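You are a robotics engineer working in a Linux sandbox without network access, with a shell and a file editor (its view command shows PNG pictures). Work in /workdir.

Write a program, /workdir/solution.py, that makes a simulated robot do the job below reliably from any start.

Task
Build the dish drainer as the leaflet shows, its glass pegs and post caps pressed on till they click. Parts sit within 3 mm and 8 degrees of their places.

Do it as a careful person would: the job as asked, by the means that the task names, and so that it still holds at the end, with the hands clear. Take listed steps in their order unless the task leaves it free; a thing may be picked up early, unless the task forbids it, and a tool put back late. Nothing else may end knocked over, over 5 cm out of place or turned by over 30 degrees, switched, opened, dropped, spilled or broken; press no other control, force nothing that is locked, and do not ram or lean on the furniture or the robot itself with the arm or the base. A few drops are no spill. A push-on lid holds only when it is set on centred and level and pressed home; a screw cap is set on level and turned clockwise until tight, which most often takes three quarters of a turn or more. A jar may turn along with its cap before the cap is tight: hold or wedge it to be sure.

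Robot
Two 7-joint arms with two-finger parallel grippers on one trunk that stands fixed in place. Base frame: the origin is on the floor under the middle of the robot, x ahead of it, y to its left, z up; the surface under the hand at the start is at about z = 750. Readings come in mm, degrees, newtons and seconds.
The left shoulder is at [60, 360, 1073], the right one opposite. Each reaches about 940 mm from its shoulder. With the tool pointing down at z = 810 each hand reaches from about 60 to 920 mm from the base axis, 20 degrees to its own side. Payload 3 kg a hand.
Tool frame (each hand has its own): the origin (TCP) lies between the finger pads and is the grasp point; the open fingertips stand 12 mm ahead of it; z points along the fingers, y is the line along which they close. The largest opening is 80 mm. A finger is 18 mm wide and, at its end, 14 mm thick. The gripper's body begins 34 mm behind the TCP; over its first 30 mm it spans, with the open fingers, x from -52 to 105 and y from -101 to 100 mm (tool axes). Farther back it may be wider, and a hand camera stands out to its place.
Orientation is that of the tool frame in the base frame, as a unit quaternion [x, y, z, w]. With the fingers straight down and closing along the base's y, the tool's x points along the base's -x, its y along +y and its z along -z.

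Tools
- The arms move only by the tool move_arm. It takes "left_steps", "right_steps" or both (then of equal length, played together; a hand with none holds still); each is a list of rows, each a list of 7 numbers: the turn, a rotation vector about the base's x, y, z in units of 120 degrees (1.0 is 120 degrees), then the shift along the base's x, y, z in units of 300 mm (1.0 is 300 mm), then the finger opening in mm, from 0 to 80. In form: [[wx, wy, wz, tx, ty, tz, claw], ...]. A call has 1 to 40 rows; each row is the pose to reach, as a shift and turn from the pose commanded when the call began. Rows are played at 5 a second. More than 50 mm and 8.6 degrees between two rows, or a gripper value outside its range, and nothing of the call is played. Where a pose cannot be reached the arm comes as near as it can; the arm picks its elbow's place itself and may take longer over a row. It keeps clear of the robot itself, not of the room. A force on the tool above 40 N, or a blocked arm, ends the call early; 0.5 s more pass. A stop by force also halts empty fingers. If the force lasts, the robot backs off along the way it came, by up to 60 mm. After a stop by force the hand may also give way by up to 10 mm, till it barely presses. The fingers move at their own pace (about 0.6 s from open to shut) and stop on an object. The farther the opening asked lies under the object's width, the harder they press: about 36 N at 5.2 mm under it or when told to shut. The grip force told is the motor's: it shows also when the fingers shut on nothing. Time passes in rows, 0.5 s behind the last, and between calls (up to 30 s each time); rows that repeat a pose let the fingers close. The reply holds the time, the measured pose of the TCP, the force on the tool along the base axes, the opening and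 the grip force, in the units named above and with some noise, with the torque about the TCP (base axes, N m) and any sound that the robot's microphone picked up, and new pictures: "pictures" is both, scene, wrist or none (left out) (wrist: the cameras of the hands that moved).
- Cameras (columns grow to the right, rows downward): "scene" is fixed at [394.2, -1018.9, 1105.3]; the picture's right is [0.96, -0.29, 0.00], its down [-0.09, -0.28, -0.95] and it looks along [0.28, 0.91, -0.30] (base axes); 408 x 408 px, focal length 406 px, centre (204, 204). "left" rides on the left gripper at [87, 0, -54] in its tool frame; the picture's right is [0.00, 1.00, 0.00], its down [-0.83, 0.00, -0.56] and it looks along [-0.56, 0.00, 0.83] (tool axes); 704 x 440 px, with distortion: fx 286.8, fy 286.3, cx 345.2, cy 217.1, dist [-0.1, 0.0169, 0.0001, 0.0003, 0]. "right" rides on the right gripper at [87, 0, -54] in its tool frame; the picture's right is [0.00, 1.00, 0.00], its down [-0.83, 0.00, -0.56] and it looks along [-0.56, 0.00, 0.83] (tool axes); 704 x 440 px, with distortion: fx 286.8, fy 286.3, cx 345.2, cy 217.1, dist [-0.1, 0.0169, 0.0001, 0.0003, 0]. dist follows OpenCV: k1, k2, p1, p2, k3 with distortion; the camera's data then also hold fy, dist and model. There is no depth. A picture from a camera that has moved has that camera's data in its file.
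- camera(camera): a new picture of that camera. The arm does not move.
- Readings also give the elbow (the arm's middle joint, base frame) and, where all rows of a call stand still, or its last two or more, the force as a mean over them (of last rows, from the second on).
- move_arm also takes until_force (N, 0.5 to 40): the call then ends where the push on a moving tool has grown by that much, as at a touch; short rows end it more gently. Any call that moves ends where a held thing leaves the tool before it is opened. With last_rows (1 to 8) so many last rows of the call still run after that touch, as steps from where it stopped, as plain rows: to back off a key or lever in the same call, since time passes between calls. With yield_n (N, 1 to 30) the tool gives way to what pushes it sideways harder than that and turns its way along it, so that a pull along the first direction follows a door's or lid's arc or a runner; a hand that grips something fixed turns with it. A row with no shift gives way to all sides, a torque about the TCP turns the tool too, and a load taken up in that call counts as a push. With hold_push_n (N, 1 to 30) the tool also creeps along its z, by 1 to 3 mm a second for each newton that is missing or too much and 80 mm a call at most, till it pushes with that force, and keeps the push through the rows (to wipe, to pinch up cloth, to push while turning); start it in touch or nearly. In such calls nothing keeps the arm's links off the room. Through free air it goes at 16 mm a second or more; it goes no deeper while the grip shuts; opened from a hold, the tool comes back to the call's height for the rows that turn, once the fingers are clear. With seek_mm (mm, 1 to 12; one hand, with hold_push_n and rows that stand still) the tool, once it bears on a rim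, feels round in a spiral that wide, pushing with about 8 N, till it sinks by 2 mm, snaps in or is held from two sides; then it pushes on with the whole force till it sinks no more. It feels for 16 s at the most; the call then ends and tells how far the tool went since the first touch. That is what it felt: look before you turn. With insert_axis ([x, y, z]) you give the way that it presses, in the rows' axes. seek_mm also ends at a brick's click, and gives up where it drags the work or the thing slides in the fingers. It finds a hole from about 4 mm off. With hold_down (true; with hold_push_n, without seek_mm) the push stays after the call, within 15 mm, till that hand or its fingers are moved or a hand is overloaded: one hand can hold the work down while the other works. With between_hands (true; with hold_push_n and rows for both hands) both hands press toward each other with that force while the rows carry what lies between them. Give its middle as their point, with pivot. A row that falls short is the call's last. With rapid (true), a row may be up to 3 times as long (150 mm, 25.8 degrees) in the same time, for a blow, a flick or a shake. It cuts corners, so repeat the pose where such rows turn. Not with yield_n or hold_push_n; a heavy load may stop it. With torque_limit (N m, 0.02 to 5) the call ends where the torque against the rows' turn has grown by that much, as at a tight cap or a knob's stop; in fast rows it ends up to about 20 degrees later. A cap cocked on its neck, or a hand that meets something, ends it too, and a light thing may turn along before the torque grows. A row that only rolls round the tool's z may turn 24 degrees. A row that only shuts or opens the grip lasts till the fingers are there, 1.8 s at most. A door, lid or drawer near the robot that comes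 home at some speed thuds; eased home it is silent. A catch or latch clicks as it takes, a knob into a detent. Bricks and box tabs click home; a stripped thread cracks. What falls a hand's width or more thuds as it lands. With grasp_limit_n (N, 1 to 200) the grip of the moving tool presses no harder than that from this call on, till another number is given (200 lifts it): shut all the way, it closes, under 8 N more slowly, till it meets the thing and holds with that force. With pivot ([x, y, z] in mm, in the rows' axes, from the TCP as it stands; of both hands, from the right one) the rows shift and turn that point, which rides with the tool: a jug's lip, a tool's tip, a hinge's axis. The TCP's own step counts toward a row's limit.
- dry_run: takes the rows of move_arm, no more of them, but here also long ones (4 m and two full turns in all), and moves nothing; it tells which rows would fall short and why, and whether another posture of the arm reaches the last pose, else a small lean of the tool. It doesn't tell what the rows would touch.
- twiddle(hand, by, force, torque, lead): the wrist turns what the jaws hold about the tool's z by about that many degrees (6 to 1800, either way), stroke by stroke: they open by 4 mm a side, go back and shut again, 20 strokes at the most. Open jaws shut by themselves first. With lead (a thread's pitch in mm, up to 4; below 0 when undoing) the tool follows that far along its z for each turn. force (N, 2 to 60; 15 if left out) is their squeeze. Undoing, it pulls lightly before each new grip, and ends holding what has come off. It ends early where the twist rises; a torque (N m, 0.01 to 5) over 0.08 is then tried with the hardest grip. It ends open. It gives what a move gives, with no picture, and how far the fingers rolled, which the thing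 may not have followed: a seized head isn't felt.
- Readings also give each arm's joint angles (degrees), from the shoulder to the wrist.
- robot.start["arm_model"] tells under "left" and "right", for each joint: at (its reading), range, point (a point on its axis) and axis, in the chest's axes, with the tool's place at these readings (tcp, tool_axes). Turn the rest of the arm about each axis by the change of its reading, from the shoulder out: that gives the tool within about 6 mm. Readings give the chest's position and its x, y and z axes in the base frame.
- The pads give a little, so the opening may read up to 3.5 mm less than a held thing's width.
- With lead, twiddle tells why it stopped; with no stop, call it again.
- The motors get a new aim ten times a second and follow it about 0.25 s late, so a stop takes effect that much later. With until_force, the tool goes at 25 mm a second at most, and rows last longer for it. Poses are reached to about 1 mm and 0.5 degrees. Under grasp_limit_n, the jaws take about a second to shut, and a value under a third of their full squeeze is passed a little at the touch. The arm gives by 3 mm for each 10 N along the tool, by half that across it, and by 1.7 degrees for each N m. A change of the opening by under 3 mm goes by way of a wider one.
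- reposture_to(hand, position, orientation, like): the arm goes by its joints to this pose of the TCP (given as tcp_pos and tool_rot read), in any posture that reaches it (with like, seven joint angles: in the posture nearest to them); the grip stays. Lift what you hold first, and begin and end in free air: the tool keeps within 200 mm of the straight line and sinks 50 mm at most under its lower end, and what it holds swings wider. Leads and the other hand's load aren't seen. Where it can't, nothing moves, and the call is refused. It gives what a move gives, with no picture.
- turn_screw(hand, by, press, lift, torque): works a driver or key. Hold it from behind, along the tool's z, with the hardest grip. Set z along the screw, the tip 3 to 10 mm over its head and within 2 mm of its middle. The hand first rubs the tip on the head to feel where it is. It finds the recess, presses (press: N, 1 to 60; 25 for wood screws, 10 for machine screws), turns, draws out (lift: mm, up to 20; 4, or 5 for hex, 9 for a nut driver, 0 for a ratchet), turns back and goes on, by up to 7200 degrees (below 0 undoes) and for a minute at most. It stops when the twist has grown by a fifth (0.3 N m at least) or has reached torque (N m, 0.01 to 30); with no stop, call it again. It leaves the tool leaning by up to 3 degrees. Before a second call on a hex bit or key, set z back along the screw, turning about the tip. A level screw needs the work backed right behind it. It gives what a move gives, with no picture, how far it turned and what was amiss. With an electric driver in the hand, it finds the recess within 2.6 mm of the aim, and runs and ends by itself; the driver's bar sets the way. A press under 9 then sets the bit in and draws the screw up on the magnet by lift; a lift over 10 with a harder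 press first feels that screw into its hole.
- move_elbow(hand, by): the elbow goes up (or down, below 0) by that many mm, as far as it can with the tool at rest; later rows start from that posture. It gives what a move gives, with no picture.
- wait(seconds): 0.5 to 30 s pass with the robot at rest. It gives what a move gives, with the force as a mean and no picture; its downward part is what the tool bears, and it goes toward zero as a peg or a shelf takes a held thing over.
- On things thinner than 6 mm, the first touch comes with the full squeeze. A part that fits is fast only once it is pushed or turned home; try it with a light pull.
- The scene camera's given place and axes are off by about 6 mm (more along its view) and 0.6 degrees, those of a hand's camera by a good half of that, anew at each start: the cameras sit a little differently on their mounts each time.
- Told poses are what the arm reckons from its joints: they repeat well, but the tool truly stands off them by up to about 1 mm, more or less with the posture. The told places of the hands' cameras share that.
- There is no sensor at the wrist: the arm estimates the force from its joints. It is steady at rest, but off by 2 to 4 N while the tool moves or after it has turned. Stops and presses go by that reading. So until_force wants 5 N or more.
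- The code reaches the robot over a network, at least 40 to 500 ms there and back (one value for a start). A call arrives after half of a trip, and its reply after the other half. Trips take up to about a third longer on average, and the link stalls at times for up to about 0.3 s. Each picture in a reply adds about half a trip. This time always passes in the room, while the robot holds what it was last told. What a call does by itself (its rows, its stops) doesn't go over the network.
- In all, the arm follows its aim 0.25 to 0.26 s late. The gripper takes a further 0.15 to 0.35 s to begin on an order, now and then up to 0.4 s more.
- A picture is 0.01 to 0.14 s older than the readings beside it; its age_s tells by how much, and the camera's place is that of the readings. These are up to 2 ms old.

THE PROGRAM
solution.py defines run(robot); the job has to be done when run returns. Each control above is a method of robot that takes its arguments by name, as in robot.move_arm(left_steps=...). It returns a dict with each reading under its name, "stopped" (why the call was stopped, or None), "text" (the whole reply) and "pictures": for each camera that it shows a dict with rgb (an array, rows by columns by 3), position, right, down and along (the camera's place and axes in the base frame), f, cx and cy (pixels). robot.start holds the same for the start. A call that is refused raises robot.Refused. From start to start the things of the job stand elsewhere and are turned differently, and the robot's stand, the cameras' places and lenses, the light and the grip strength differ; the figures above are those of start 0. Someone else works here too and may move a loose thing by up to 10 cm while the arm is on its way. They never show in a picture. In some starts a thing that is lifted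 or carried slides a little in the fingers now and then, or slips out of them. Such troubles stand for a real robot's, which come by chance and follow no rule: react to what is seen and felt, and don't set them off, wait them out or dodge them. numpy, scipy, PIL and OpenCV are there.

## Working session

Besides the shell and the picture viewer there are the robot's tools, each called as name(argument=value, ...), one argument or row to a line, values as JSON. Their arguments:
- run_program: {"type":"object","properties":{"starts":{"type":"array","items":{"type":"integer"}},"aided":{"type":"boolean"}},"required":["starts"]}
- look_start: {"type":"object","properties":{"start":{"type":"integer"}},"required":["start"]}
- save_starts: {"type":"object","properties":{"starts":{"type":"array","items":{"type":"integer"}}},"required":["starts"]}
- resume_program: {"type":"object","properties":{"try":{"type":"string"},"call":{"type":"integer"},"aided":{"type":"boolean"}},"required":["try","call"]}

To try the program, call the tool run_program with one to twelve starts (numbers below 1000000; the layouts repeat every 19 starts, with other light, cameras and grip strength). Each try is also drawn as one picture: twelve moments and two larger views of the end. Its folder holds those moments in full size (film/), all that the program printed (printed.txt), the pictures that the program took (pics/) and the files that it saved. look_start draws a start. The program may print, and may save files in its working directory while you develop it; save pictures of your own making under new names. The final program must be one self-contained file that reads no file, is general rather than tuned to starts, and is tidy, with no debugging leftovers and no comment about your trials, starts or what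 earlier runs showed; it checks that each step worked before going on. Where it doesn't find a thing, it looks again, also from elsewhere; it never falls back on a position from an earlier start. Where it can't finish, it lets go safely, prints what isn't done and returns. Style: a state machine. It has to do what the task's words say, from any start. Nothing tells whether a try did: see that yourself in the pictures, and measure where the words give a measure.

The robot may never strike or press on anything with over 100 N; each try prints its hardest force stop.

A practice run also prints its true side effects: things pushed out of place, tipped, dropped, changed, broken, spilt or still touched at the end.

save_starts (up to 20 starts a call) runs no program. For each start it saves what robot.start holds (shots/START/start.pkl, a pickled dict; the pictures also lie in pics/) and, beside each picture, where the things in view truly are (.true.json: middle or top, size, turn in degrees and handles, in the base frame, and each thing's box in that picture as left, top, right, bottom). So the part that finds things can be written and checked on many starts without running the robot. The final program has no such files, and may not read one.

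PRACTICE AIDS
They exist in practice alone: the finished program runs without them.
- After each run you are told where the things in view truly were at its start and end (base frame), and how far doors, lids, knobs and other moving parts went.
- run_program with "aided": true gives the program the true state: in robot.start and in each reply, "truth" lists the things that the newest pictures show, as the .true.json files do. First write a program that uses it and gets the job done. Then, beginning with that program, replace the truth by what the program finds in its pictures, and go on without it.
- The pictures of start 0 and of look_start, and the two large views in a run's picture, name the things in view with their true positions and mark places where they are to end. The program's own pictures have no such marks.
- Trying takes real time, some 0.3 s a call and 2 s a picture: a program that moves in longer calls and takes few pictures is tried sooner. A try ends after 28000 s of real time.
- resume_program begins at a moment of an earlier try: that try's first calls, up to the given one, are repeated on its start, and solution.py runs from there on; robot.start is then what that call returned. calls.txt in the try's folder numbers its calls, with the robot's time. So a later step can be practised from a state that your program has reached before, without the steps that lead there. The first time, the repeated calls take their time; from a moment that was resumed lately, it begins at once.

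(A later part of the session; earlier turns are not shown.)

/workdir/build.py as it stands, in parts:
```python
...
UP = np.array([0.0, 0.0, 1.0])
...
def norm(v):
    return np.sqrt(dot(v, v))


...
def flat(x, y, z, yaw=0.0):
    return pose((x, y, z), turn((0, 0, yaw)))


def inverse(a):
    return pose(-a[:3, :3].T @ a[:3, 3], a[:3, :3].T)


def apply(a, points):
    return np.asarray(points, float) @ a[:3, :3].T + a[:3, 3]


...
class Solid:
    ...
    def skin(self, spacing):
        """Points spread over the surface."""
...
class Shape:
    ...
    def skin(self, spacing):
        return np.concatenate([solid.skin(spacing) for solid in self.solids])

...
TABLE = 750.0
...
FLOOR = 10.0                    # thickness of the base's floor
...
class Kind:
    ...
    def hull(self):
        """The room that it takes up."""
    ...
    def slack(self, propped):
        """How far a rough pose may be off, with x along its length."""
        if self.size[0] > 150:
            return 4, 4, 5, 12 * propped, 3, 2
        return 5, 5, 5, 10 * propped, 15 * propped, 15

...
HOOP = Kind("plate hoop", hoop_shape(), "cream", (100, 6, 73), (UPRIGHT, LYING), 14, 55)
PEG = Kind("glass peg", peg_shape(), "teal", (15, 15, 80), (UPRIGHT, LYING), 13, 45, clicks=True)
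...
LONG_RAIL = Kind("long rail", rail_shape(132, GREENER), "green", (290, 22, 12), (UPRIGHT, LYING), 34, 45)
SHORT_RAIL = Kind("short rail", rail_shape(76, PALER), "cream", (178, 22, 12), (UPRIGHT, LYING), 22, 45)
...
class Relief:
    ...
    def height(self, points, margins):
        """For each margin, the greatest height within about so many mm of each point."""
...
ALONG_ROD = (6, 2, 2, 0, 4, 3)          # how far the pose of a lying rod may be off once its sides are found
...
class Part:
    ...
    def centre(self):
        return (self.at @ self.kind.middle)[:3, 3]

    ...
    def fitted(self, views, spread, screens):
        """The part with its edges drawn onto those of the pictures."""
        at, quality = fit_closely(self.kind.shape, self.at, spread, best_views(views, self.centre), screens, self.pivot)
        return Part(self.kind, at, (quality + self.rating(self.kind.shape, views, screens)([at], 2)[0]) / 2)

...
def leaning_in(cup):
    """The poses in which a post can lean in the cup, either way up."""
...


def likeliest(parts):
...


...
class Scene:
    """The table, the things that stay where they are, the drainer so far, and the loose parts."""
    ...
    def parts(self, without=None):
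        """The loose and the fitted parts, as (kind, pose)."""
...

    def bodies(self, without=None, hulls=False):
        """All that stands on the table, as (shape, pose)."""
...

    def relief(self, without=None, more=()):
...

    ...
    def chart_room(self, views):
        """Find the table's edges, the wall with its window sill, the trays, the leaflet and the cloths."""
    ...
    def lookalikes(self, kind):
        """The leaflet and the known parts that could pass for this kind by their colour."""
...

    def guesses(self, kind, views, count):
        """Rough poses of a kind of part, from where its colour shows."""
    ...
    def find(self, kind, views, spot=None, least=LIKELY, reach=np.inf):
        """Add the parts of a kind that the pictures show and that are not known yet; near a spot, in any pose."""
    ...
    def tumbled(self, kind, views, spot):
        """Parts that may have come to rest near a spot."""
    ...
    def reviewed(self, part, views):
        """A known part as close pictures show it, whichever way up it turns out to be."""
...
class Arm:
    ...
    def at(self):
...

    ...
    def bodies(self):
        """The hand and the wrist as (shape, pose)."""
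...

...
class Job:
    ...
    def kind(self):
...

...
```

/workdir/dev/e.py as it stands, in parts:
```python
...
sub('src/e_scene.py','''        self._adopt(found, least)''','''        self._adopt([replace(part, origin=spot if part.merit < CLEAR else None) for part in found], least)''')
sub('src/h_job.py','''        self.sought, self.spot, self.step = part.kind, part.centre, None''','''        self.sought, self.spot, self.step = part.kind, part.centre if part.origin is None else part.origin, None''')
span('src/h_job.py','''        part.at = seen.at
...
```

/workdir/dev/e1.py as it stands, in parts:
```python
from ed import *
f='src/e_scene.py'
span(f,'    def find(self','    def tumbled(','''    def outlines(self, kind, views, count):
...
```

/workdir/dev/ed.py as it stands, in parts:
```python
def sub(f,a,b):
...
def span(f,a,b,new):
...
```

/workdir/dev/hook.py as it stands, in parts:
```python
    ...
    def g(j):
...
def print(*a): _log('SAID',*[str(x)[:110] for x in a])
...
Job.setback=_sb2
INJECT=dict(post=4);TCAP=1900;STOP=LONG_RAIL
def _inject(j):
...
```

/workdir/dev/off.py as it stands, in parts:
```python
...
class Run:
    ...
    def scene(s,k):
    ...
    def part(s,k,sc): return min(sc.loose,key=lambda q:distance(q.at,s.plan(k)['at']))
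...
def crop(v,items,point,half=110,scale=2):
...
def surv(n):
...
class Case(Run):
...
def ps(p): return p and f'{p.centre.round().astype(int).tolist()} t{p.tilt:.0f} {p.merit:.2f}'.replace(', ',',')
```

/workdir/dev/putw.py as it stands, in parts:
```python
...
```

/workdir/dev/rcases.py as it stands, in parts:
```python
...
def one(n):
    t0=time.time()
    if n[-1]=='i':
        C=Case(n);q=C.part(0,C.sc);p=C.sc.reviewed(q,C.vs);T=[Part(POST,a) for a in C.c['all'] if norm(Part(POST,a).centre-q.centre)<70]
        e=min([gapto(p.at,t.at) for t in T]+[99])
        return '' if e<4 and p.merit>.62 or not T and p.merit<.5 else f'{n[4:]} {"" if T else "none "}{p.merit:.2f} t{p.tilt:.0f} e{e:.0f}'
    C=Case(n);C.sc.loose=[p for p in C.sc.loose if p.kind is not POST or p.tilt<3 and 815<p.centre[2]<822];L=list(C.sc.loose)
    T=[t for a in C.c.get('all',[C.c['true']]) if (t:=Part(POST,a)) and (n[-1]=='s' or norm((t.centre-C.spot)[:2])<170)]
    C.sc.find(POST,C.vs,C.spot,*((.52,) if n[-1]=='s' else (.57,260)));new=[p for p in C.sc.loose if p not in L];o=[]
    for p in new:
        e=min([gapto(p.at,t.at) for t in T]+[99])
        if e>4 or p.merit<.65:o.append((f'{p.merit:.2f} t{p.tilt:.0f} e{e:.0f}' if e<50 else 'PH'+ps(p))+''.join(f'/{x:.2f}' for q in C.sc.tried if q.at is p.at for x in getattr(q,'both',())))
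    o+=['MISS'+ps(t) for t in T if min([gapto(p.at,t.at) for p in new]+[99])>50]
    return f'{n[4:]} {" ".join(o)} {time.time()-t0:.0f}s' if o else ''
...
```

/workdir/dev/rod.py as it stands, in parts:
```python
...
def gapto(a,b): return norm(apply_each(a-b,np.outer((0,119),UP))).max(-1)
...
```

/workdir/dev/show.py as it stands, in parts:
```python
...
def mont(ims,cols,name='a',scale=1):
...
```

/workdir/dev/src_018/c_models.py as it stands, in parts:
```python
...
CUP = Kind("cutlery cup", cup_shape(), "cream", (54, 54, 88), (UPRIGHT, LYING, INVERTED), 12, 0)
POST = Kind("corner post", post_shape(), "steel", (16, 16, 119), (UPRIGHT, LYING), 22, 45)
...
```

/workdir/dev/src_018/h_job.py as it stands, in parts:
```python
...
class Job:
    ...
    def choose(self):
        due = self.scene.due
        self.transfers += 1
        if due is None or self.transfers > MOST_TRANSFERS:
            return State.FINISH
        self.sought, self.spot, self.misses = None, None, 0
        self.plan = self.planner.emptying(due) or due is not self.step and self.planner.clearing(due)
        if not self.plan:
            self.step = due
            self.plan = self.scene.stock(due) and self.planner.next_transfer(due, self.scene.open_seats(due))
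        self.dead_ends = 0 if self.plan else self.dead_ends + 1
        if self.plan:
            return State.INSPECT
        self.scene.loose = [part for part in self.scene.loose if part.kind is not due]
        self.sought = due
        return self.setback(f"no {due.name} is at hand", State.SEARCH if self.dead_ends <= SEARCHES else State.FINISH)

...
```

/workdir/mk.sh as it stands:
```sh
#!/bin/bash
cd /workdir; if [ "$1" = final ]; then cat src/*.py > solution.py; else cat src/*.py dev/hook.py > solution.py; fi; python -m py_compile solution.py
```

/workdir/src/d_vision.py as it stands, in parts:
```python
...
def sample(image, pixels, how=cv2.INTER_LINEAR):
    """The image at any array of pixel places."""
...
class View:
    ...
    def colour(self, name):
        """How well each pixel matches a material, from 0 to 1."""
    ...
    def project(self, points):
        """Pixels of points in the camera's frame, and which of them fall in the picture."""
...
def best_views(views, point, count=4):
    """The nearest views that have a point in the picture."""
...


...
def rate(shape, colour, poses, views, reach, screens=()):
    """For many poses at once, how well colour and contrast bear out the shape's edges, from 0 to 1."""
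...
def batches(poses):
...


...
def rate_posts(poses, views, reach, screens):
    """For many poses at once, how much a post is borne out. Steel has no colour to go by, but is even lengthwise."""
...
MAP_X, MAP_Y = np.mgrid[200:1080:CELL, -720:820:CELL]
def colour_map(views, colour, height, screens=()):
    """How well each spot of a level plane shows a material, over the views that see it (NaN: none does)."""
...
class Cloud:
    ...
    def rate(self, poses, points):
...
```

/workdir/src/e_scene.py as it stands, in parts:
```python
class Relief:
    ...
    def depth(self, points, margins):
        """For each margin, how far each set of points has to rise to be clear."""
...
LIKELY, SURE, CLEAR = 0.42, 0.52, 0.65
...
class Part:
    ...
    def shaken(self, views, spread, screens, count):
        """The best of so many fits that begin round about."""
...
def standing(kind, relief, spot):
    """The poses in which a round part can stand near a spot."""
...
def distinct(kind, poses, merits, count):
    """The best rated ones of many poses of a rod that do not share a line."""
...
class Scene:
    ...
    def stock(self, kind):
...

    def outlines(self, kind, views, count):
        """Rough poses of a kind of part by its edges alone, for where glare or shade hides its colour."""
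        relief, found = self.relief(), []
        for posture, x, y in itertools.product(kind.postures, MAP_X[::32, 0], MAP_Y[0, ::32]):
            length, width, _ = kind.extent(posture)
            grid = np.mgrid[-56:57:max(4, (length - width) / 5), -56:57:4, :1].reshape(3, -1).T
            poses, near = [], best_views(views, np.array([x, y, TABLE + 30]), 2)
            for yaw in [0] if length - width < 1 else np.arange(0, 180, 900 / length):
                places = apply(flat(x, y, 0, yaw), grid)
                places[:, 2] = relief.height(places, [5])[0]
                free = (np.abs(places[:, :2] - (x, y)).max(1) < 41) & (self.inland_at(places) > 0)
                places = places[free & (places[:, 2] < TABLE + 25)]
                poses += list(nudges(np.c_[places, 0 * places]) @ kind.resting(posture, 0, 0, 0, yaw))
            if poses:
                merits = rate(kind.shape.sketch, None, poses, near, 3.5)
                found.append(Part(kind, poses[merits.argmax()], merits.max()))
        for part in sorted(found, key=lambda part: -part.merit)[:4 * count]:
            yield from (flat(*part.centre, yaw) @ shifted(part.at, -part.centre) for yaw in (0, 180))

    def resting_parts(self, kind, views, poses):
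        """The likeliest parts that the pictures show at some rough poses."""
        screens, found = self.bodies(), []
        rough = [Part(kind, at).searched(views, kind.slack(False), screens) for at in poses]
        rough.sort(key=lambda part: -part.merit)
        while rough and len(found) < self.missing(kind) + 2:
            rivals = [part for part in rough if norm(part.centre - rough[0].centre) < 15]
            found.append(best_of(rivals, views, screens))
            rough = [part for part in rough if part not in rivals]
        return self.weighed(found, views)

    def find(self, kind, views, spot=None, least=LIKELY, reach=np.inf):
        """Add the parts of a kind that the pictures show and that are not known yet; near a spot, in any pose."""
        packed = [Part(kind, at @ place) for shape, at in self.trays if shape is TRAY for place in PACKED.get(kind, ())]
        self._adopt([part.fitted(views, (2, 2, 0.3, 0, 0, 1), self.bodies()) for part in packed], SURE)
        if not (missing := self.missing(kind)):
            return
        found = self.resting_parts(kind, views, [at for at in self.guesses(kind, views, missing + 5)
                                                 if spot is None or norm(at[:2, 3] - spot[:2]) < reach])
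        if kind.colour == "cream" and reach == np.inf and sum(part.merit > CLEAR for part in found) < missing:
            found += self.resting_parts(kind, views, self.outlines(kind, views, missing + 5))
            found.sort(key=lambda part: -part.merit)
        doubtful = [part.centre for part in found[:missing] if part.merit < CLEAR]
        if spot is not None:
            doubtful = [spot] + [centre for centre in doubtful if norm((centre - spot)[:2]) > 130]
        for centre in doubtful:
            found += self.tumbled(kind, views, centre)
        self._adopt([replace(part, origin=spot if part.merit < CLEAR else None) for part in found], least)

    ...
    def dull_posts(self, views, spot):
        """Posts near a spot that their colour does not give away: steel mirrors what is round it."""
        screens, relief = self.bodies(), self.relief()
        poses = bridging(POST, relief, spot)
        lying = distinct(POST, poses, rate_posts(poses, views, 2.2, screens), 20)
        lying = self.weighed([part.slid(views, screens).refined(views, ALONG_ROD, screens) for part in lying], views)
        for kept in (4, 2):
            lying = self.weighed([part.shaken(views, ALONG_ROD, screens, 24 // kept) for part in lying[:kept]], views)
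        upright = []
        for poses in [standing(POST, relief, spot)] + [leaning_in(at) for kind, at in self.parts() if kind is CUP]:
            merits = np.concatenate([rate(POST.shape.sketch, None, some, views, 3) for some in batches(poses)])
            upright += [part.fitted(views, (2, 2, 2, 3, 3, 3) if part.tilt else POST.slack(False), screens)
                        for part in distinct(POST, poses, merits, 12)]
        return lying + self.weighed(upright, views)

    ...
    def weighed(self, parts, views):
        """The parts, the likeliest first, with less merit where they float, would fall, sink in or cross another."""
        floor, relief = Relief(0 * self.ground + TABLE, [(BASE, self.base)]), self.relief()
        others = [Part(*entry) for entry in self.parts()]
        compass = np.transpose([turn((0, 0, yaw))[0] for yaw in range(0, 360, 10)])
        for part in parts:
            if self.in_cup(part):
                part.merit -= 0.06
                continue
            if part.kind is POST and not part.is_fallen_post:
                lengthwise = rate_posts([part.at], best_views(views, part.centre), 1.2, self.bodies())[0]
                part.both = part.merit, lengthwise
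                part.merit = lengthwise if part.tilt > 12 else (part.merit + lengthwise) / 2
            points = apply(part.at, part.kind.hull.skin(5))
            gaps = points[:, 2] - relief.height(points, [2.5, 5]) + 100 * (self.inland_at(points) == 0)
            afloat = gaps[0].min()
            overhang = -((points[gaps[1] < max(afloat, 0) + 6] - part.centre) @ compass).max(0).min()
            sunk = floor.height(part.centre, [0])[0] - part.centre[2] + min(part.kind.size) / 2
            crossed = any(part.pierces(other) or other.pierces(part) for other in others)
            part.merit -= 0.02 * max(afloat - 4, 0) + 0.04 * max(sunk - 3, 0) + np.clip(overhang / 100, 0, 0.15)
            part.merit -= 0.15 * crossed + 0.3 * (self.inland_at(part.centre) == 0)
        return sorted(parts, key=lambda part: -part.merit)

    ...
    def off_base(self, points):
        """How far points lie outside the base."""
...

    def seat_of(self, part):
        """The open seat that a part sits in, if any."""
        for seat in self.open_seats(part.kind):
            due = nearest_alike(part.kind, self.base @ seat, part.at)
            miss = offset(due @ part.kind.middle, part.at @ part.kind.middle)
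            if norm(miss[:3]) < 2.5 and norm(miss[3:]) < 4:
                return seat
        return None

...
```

```bash
cd /workdir/dev && export OMP_NUM_THREADS=1 && sed -n '/^def cup_shape/,/^def /p' ../src/c_models.py; cat > t.py <<'E'
from rod import *
for n in ('017_131_78','015_102_91','018_139_105l','018_134_123l'):
    C=Case(n);sc=C.sc;B=sc.bodies();B2=[b for b in B if b[0] is not CUP.shape];cup=[at for k,at in sc.parts() if k is CUP][0]
    P=leaning_in(cup);m=rate_posts(P,C.vs,2,B2);ps_=[Part(POST,a).fitted(C.vs,(2,2,2,3,3,3),B) for a in P[np.argsort(-m)[:10]]]
    print(n,m.max(),[(round(float(p.merit),2),round(float(rate_posts([p.at],C.vs,1.2,B2)[0]),2),round(p.tilt)) for p in ps_])
    if n=='017_131_78':
        p=likeliest(ps_);print(rate_posts([C.true.at],C.vs,1.2,B2),gapto(p.at,C.true.at));mont([crop(v,[(POST.shape.sketch,p.at)],p.centre,80,2) for v in C.vs],4)
E
time python t.py
```

```text
def cup_shape():
    shape = Shape(4)
    shape.rod((0, 0, 1.5), (0, 0, 88), ANY, 24, 27.7)
    shape.spacing = 8
    shape.lathe_outline([(24, 1.5), (27.7, 88)], ANY)
    shape.ring((0, 0, 88), 24.1, BRIGHTER, -1)
    for low, high, radius in ((1.5, 30, 24), (30, 60, 25.2), (60, 80, 26.5), (80, 88, 27.4)):
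        shape.cylinder(0, 0, low, high, radius)
    return shape


def rail_shape(hole, cue):
017_131_78 0.11210403540130787 [(0.51, 0.01, 21), (0.66, 0.14, 17), (0.42, -0.06, 21), (0.45, -0.09, 21), (0.65, 0.08, 17), (0.4, 0.03, 14), (0.68, -0.03, 18), (0.64, -0.23, 21), (0.55, -0.0, 15), (0.5, -0.1, 17)]
[-0.04] 9.08017382406224
015_102_91 -0.16230699332774745 [(0.25, -0.2, 21), (0.26, -0.28, 19), (0.33, -0.32, 21), (0.2, -0.43, 16), (0.28, -0.18, 21), (0.3, -0.23, 21), (0.25, -0.22, 19), (0.2, -0.24, 15), (0.3, -0.22, 19), (0.25, -0.26, 13)]
018_139_105l 0.006438701813678227 [(0.26, 0.0, 19), (0.37, 0.01, 22), (0.43, -0.04, 16), (0.18, -0.0, 14), (0.21, 0.0, 14), (0.31, -0.06, 16), (0.21, -0.0, 14), (0.34, -0.01, 17), (0.18, -0.01, 16), (0.18, -0.01, 16)]
018_134_123l -0.07844148409813556 [(0.31, -0.12, 15), (0.3, -0.15, 17), (0.33, -0.16, 15), (0.32, -0.24, 17), (0.33, -0.17, 21), (0.27, -0.09, 18), (0.35, -0.22, 21), (0.31, -0.2, 16), (0.27, -0.17, 15), (0.3, -0.15, 15)]
real	0m7.087s
user	0m6.903s
sys	0m0.093s
```

View /workdir/view/a.png

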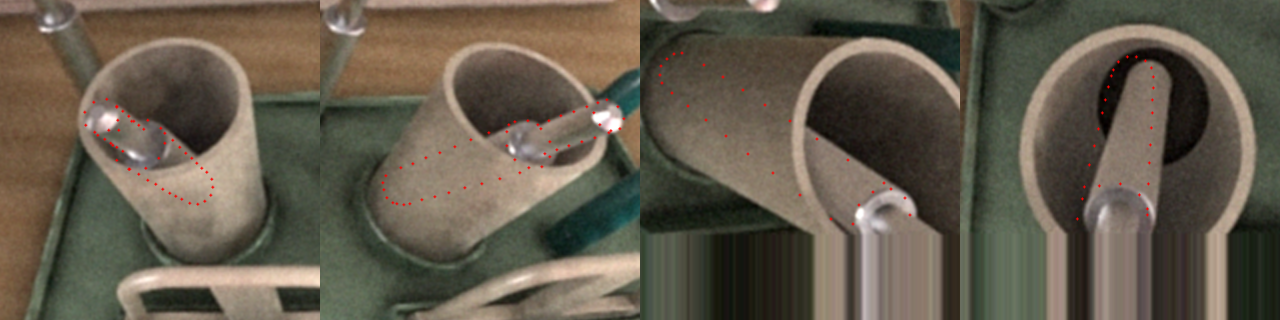

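```bash
cd /workdir/dev && export OMP_NUM_THREADS=1 && python - <<'E'
from ed import *
f='src/e_scene.py'
span(f,'        upright = []\n','        return lying +','''        poses = standing(POST, relief, spot)
        merits = np.concatenate([rate(POST.shape.sketch, None, some, views, 3) for some in batches(poses)])
        upright = [part.fitted(views, POST.slack(False), screens) for part in distinct(POST, poses, merits, 6)]
        upright = [likeliest(upright).shaken(views, (1.5, 1.5, 1, 0, 0, 0), screens, 6)]
        for poses in [leaning_in(at) for kind, at in self.parts() if kind is CUP]:
            best = poses[np.argsort(-rate_posts(poses, views, 2, []))[:20]]
            upright.append(likeliest(Part(POST, at).fitted(views, (2, 2, 2, 3, 3, 3), screens) for at in best))
''')
sub(f,'''                part.both = part.merit, lengthwise
                part.merit = lengthwise if part.tilt > 12 else (part.merit + lengthwise) / 2
''','''                part.merit -= max((part.merit if part.tilt > 12 else 0.25) - lengthwise, 0) / 2
''')
sub('src/h_job.py','''        self.scene.loose = [part for part in self.scene.loose if part.kind is not due]
        self.sought = due
''','''        self.sought, self.spot = due, next((part.centre for part in self.scene.stock(due)), None)
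        self.scene.loose = [part for part in self.scene.loose if part.kind is not due]
''')
sub('dev/rcases.py',"e<4 and p.merit>.62","e<5 and p.merit>.6")
sub('dev/rcases.py',"e>4 or p.merit<.65","e>5 or p.merit<.61")
E
cat > t.py <<'E'
from off import *
vs,B=surv('018_start132');print(len(vs))
cup=flat(471,140,750,0)
mont([crop(v,[(CUP.shape.sketch,cup)],cup[:3,3]+40*UP,110,1.5) for v in best_views(vs,cup[:3,3])]+[cv2.resize((255*v.colour('cream')).astype(np.uint8)[::-1,::-1],(330,206)) for v in best_views(vs,cup[:3,3])],4)
print(vs[0].camera.wood,vs[-1].camera.wood)
for v in best_views(vs,cup[:3,3]):
    px=v.project(apply(inverse(v.eye),np.array([cup[:3,3]+40*UP,cup[:3,3]+60*UP,cup[:3,3]+(0,60,0),cup[:3,3]+(60,0,0)])))[0];print((sample(v.chroma,px)-v.camera.wood).ravel(),sample(v.rgb,px).ravel())
E
python t.py; cat det2.py
```

```text
8
[ 0.22 -0.31] [ 0.17 -0.28]
[-0.06  0.08 -0.05  0.08 -0.01  0.04 -0.03  0.01] [ 47  40  31  45  38  29 206 167 126 132 107  78]
[-0.18  0.24 -0.03  0.03 -0.02  0.01 -0.03 -0.  ] [240 233 216  51  41  31 222 182 136 144 117  83]
[-0.08  0.06 -0.14  0.2  -0.15  0.24 -0.05  0.04] [161 147 118 199 193 176 251 247 239 168 146 114]
from off import *
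from multiprocessing import Pool
def one(n):
    vs,B=surv(n);s=int(n.split('start')[1]);ref=scene_of(s%19);t0=time.time();sc=Scene();sc.base=B;sc.chart_room(vs);o=f'{s}({s%19}) b{distance(B,ref.base):.0f}'
    for k in (HOOP,POST,PEG,LONG_RAIL,SHORT_RAIL,CUP,CAP):
        sc.find(k,vs);st=sc.stock(k)
        e=[min([np.linalg.norm(p.centre-t.centre) for p in st]+[99]) for t in ref.stock(k)]
        rest=[p.merit for p in getattr(sc,'tried',[]) if not any(p.overlaps(q) for q in sc.loose)]
        o+=f" |{k.name.split()[-1][:2] if 'rail' not in k.name else k.name[:2]}{'!'*sc.missing(k)}"+(f" E{max(e):.0f}" if max(e)>4 else '')+f" {min([p.merit for p in st]+[1]):.2f}"+(f"/{max(rest):.2f}" if rest else '')
    return o.replace('0.','.')+f' {time.time()-t0:.0f}s'
if __name__=='__main__':
    N=[os.path.basename(f)[:-4] for f in sorted(glob.glob('cache/surv/*.pkl'))]
    if sys.argv[1:]:N=[n for n in N if n.split('start')[1] in sys.argv[1:] or n[:4] in sys.argv[1:]]
    for o in Pool(2).imap(one,N):print(o,flush=True)
```

View /workdir/view/a.png

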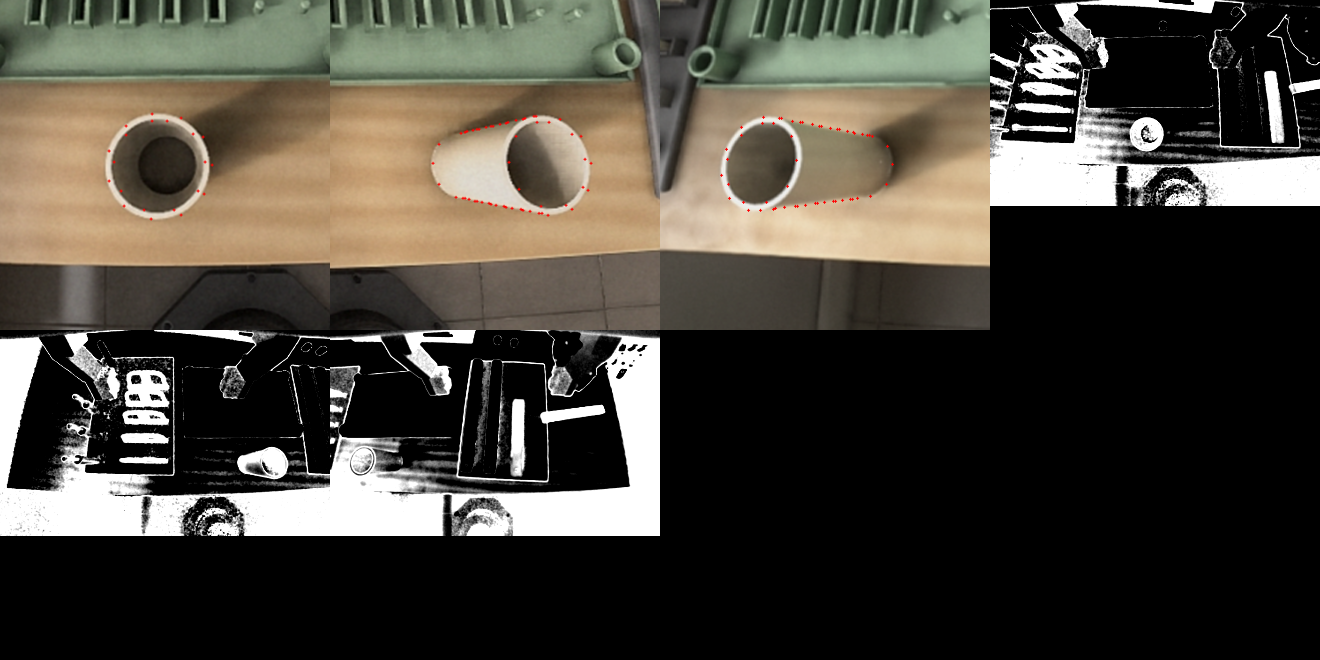

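```bash
cd /workdir/dev && export OMP_NUM_THREADS=1 && cat > t.py <<'E'
from off import *
vs,B=surv('018_start132');sc=Scene();sc.base=B;sc.chart_room(vs)
for k in (HOOP,POST,PEG,LONG_RAIL,SHORT_RAIL):sc.find(k,vs)
print([Part(CUP,a).centre.round().tolist() for a in sc.guesses(CUP,vs,14)][:14]); print(MAP_X[sc.table].min())
ch=[colour_map(vs,'cream',755+s*88,sc.lookalikes(CUP)) for s in(.25,.8)]
mont([(np.nan_to_num(c)*(155+100*sc.table)).astype(np.uint8)[::-1,::-1] for c in ch+[np.minimum(*ch),colour_map(vs,'wood',750)]],2)
E
python t.py
```

```text
[[425.0, 478.0, 794.0], [428.0, 515.0, 794.0], [425.0, 440.0, 794.0], [425.0, 402.0, 794.0], [742.0, 720.0, 794.0], [932.0, 720.0, 794.0], [470.0, 142.0, 794.0], [705.0, 720.0, 794.0], [895.0, 720.0, 794.0], [848.0, 340.0, 794.0], [425.0, 365.0, 794.0], [428.0, 310.0, 794.0], [428.0, 552.0, 794.0], [428.0, -428.0, 794.0]]
405.0
```

View /workdir/view/a.png

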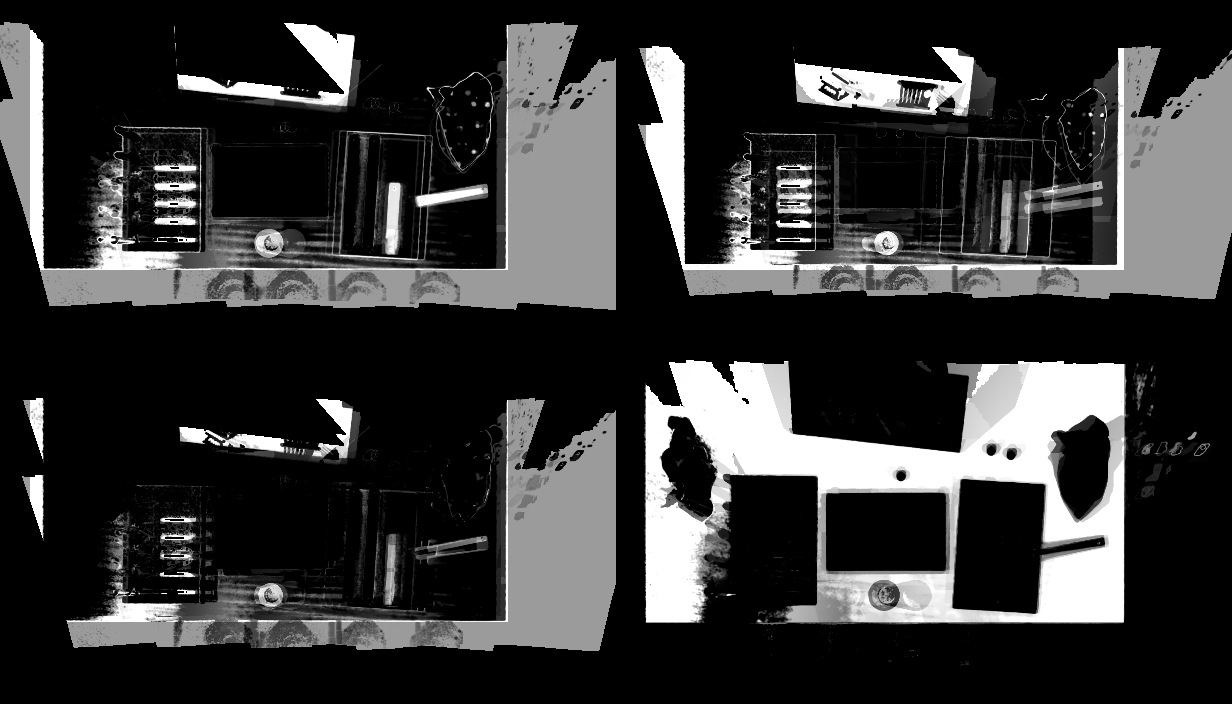

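```bash
cd /workdir/dev && export OMP_NUM_THREADS=1 && python - <<'E'
from ed import *
f='src/e_scene.py'
span(f,'    def outlines','    def resting_parts','')
span(f,'        found = self.resting_parts(kind, views, [at','        doubtful = [part','''        for count in (missing + 5, missing + 25):
            found = self.resting_parts(kind, views, [at for at in self.guesses(kind, views, count)
                                                     if spot is None or norm(at[:2, 3] - spot[:2]) < reach])
            if reach < np.inf or sum(part.merit > CLEAR for part in found) >= missing:
                break
''')
E
time python det2.py 018_; python rcases.py 127_103 131_78 132_92l 140_96l 140_110l 135_59l 133_125i 137_140i 138_123i 138_100i 141_69l 137_91i 137_162i
```

```text
132(18) b1 |ho .75 |po .77 |pe .90 |lo .77 |sh .90/.38 |cu .74/.67 |ca .84 29s
133(0) b1 |ho .75 |po .77 |pe .82 |lo .79 |sh .89/.12 |cu .93/.13 |ca .77 20s
134(1) b1 |ho .76 |po .74 |pe .85 |lo .84 |sh .91/.41 |cu .94/.29 |ca .62/-1.43 33s
135(2) b0 |ho .68 |po .77 |pe .86 |lo .83 |sh .84/.14 |cu .90/.45 |ca .71 25s
136(3) b0 |ho .71 |po .80 |pe .86 |lo .84 |sh .93/.60 |cu .91/.50 |ca .83 24s
137(4) b1 |ho .59 |po .79 |pe .87 |lo .85/.29 |sh .86/.48 |cu .92/.58 |ca .70 23s
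138(5) b1 |ho .55 |po .70 |pe .86 |lo .77 |sh .90/.24 |cu .87/.55 |ca .77 23s
139(6) b1 |ho .78 |po .81 |pe .86 |lo .88 |sh .89/.33 |cu .87/.34 |ca .80 24s
140(7) b0 |ho .72 |po .77 |pe .91 |lo .88 |sh .90/.38 |cu .95/.55 |ca .82 24s
141(8) b1 |ho .70 |po .71 |pe .90 |lo .81 |sh .87/.29 |cu .79 |ca .80 24s
13
131_78 .62 t18 e9 37s | 132_92l PH[703,12,819] t0 .73 33s | 133_125i .71 t111 e15 | 135_59l .76 t95 e11 27s | 137_140i .87 t90 e99 | 137_162i .56 t42 e9 | 138_123i .54 t90 e5 | 141_69l PH[816,107,819] t0 .67 37s | 
real	2m8.319s
user	4m4.567s
sys	0m3.719s
```

```bash
cd /workdir/dev && export OMP_NUM_THREADS=1 && cat > t.py <<'E'
from rod import *
ims=[]
for n in ('018_133_125i','018_135_59l','018_137_162i','018_138_123i'):
    C=Case(n);sc=C.sc
    if n[-1]=='i':q=C.part(0,sc);p=sc.reviewed(q,C.vs);sc.loose.remove(q)
    else:p=likeliest(sc.tumbled(POST,C.vs,C.spot))
    t=min([Part(POST,a) for a in C.c['all']],key=lambda t:gapto(t.at,p.at));B=sc.bodies();rel=sc.relief()
    for x in (p,t.fitted(C.vs,(1,1,.3,0,.3,1),B),t.fitted(C.vs,ALONG_ROD,B)):
        sk=POST.shape.skin(5);pts=apply(x.at,sk);g=pts[:,2]-rel.height(pts,[1.25])[0];print(n,ps(x),round(gapto(x.at,t.at)),g[sk[:,2]<50].min().round(1),g[sk[:,2]>50].min().round(1),rate_posts([x.at],best_views(C.vs,x.centre),1.2,B))
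    ims+=[crop(v,[(POST.shape.sketch,p.at)],p.centre,110,1.4) for v in best_views(C.vs,p.centre)[:2]]
mont(ims,4)
E
python t.py
```

```text
018_133_125i [544,-59,772] t111 0.71 15 3.3 -13.4 [0.74]
018_133_125i [541,-64,778] t104 0.73 1 2.2 0.1 [0.6]
018_133_125i [541,-64,780] t103 0.71 2 2.5 2.3 [0.53]
018_135_59l [876,-11,762] t95 0.76 11 5.3 2.2 [0.73]
018_135_59l [878,-11,758] t90 0.71 0 0.5 0.5 [0.64]
018_135_59l [878,-11,758] t91 0.72 1 0.8 0.3 [0.65]
018_137_162i [504,-7,816] t42 0.56 9 8.7 -6.0 [0.4]
018_137_162i [505,-8,810] t39 0.64 0 0.9 -14.6 [0.38]
018_137_162i [505,-8,812] t39 0.65 2 2.0 -13.1 [0.41]
018_138_123i [681,368,766] t90 0.54 5 0.6 0.6 [0.52]
018_138_123i [684,373,766] t90 0.58 0 0.4 0.2 [0.48]
018_138_123i [684,373,766] t91 0.60 1 0.1 -0.2 [0.53]
```

View /workdir/view/a.png

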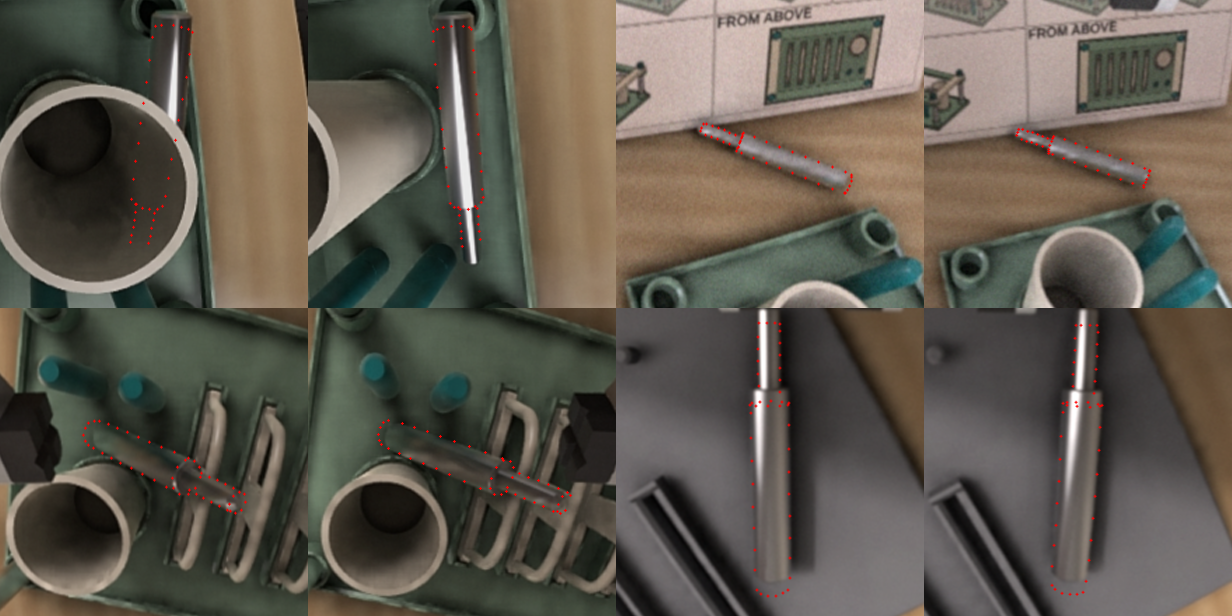

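```bash
cd /workdir/dev && export OMP_NUM_THREADS=1 && python - <<'E'
from ed import *
f='src/e_scene.py'
span(f,'            if part.kind is POST and not part.is_fallen_post','            points = apply(part.at, part.kind.hull.skin(5))','''            if part.is_fallen_post:
                halves = [apply(part.at, [point for point in POST.shape.skin(5) if (point[2] - 50) * way > 0])
                          for way in (-1, 1)]
                misfits = [(-relief.depth(half, [1.25])[0], (self.floor_at(half) - half[:, 2]).max()) for half in halves]
                part.merit -= 0.01 * np.clip(np.max(misfits) - 1, 0, 5)
            elif part.kind is POST:
                lengthwise = rate_posts([part.at], best_views(views, part.centre), 1.2, self.bodies())[0]
                part.merit -= max((part.merit if part.tilt > 12 else 0.25) - lengthwise, 0) / 2
''')
sub(f,'''    def seat_of(self''','''    def floor_at(self, points):
        return TABLE + FLOOR * (self.off_base(points) < -5)

    def seat_of(self''')
sub('dev/hook.py','INJECT=dict(post=4);TCAP=1900;STOP=LONG_RAIL','INJECT=dict(post=2,cap=1,hoop=.4,peg=.3,cup=.3,long=.4,short=.4);TCAP=3000;STOP=None')
E
python rcases.py 135_59l 133_125i 138_123i 137_91i 137_93i 137_164l 141_119l; cd ..; ./mk.sh; cp -r src dev/src_019
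```

```text
7
135_59l .72 t95 e11 29s | 138_123i .54 t90 e5 | 
```

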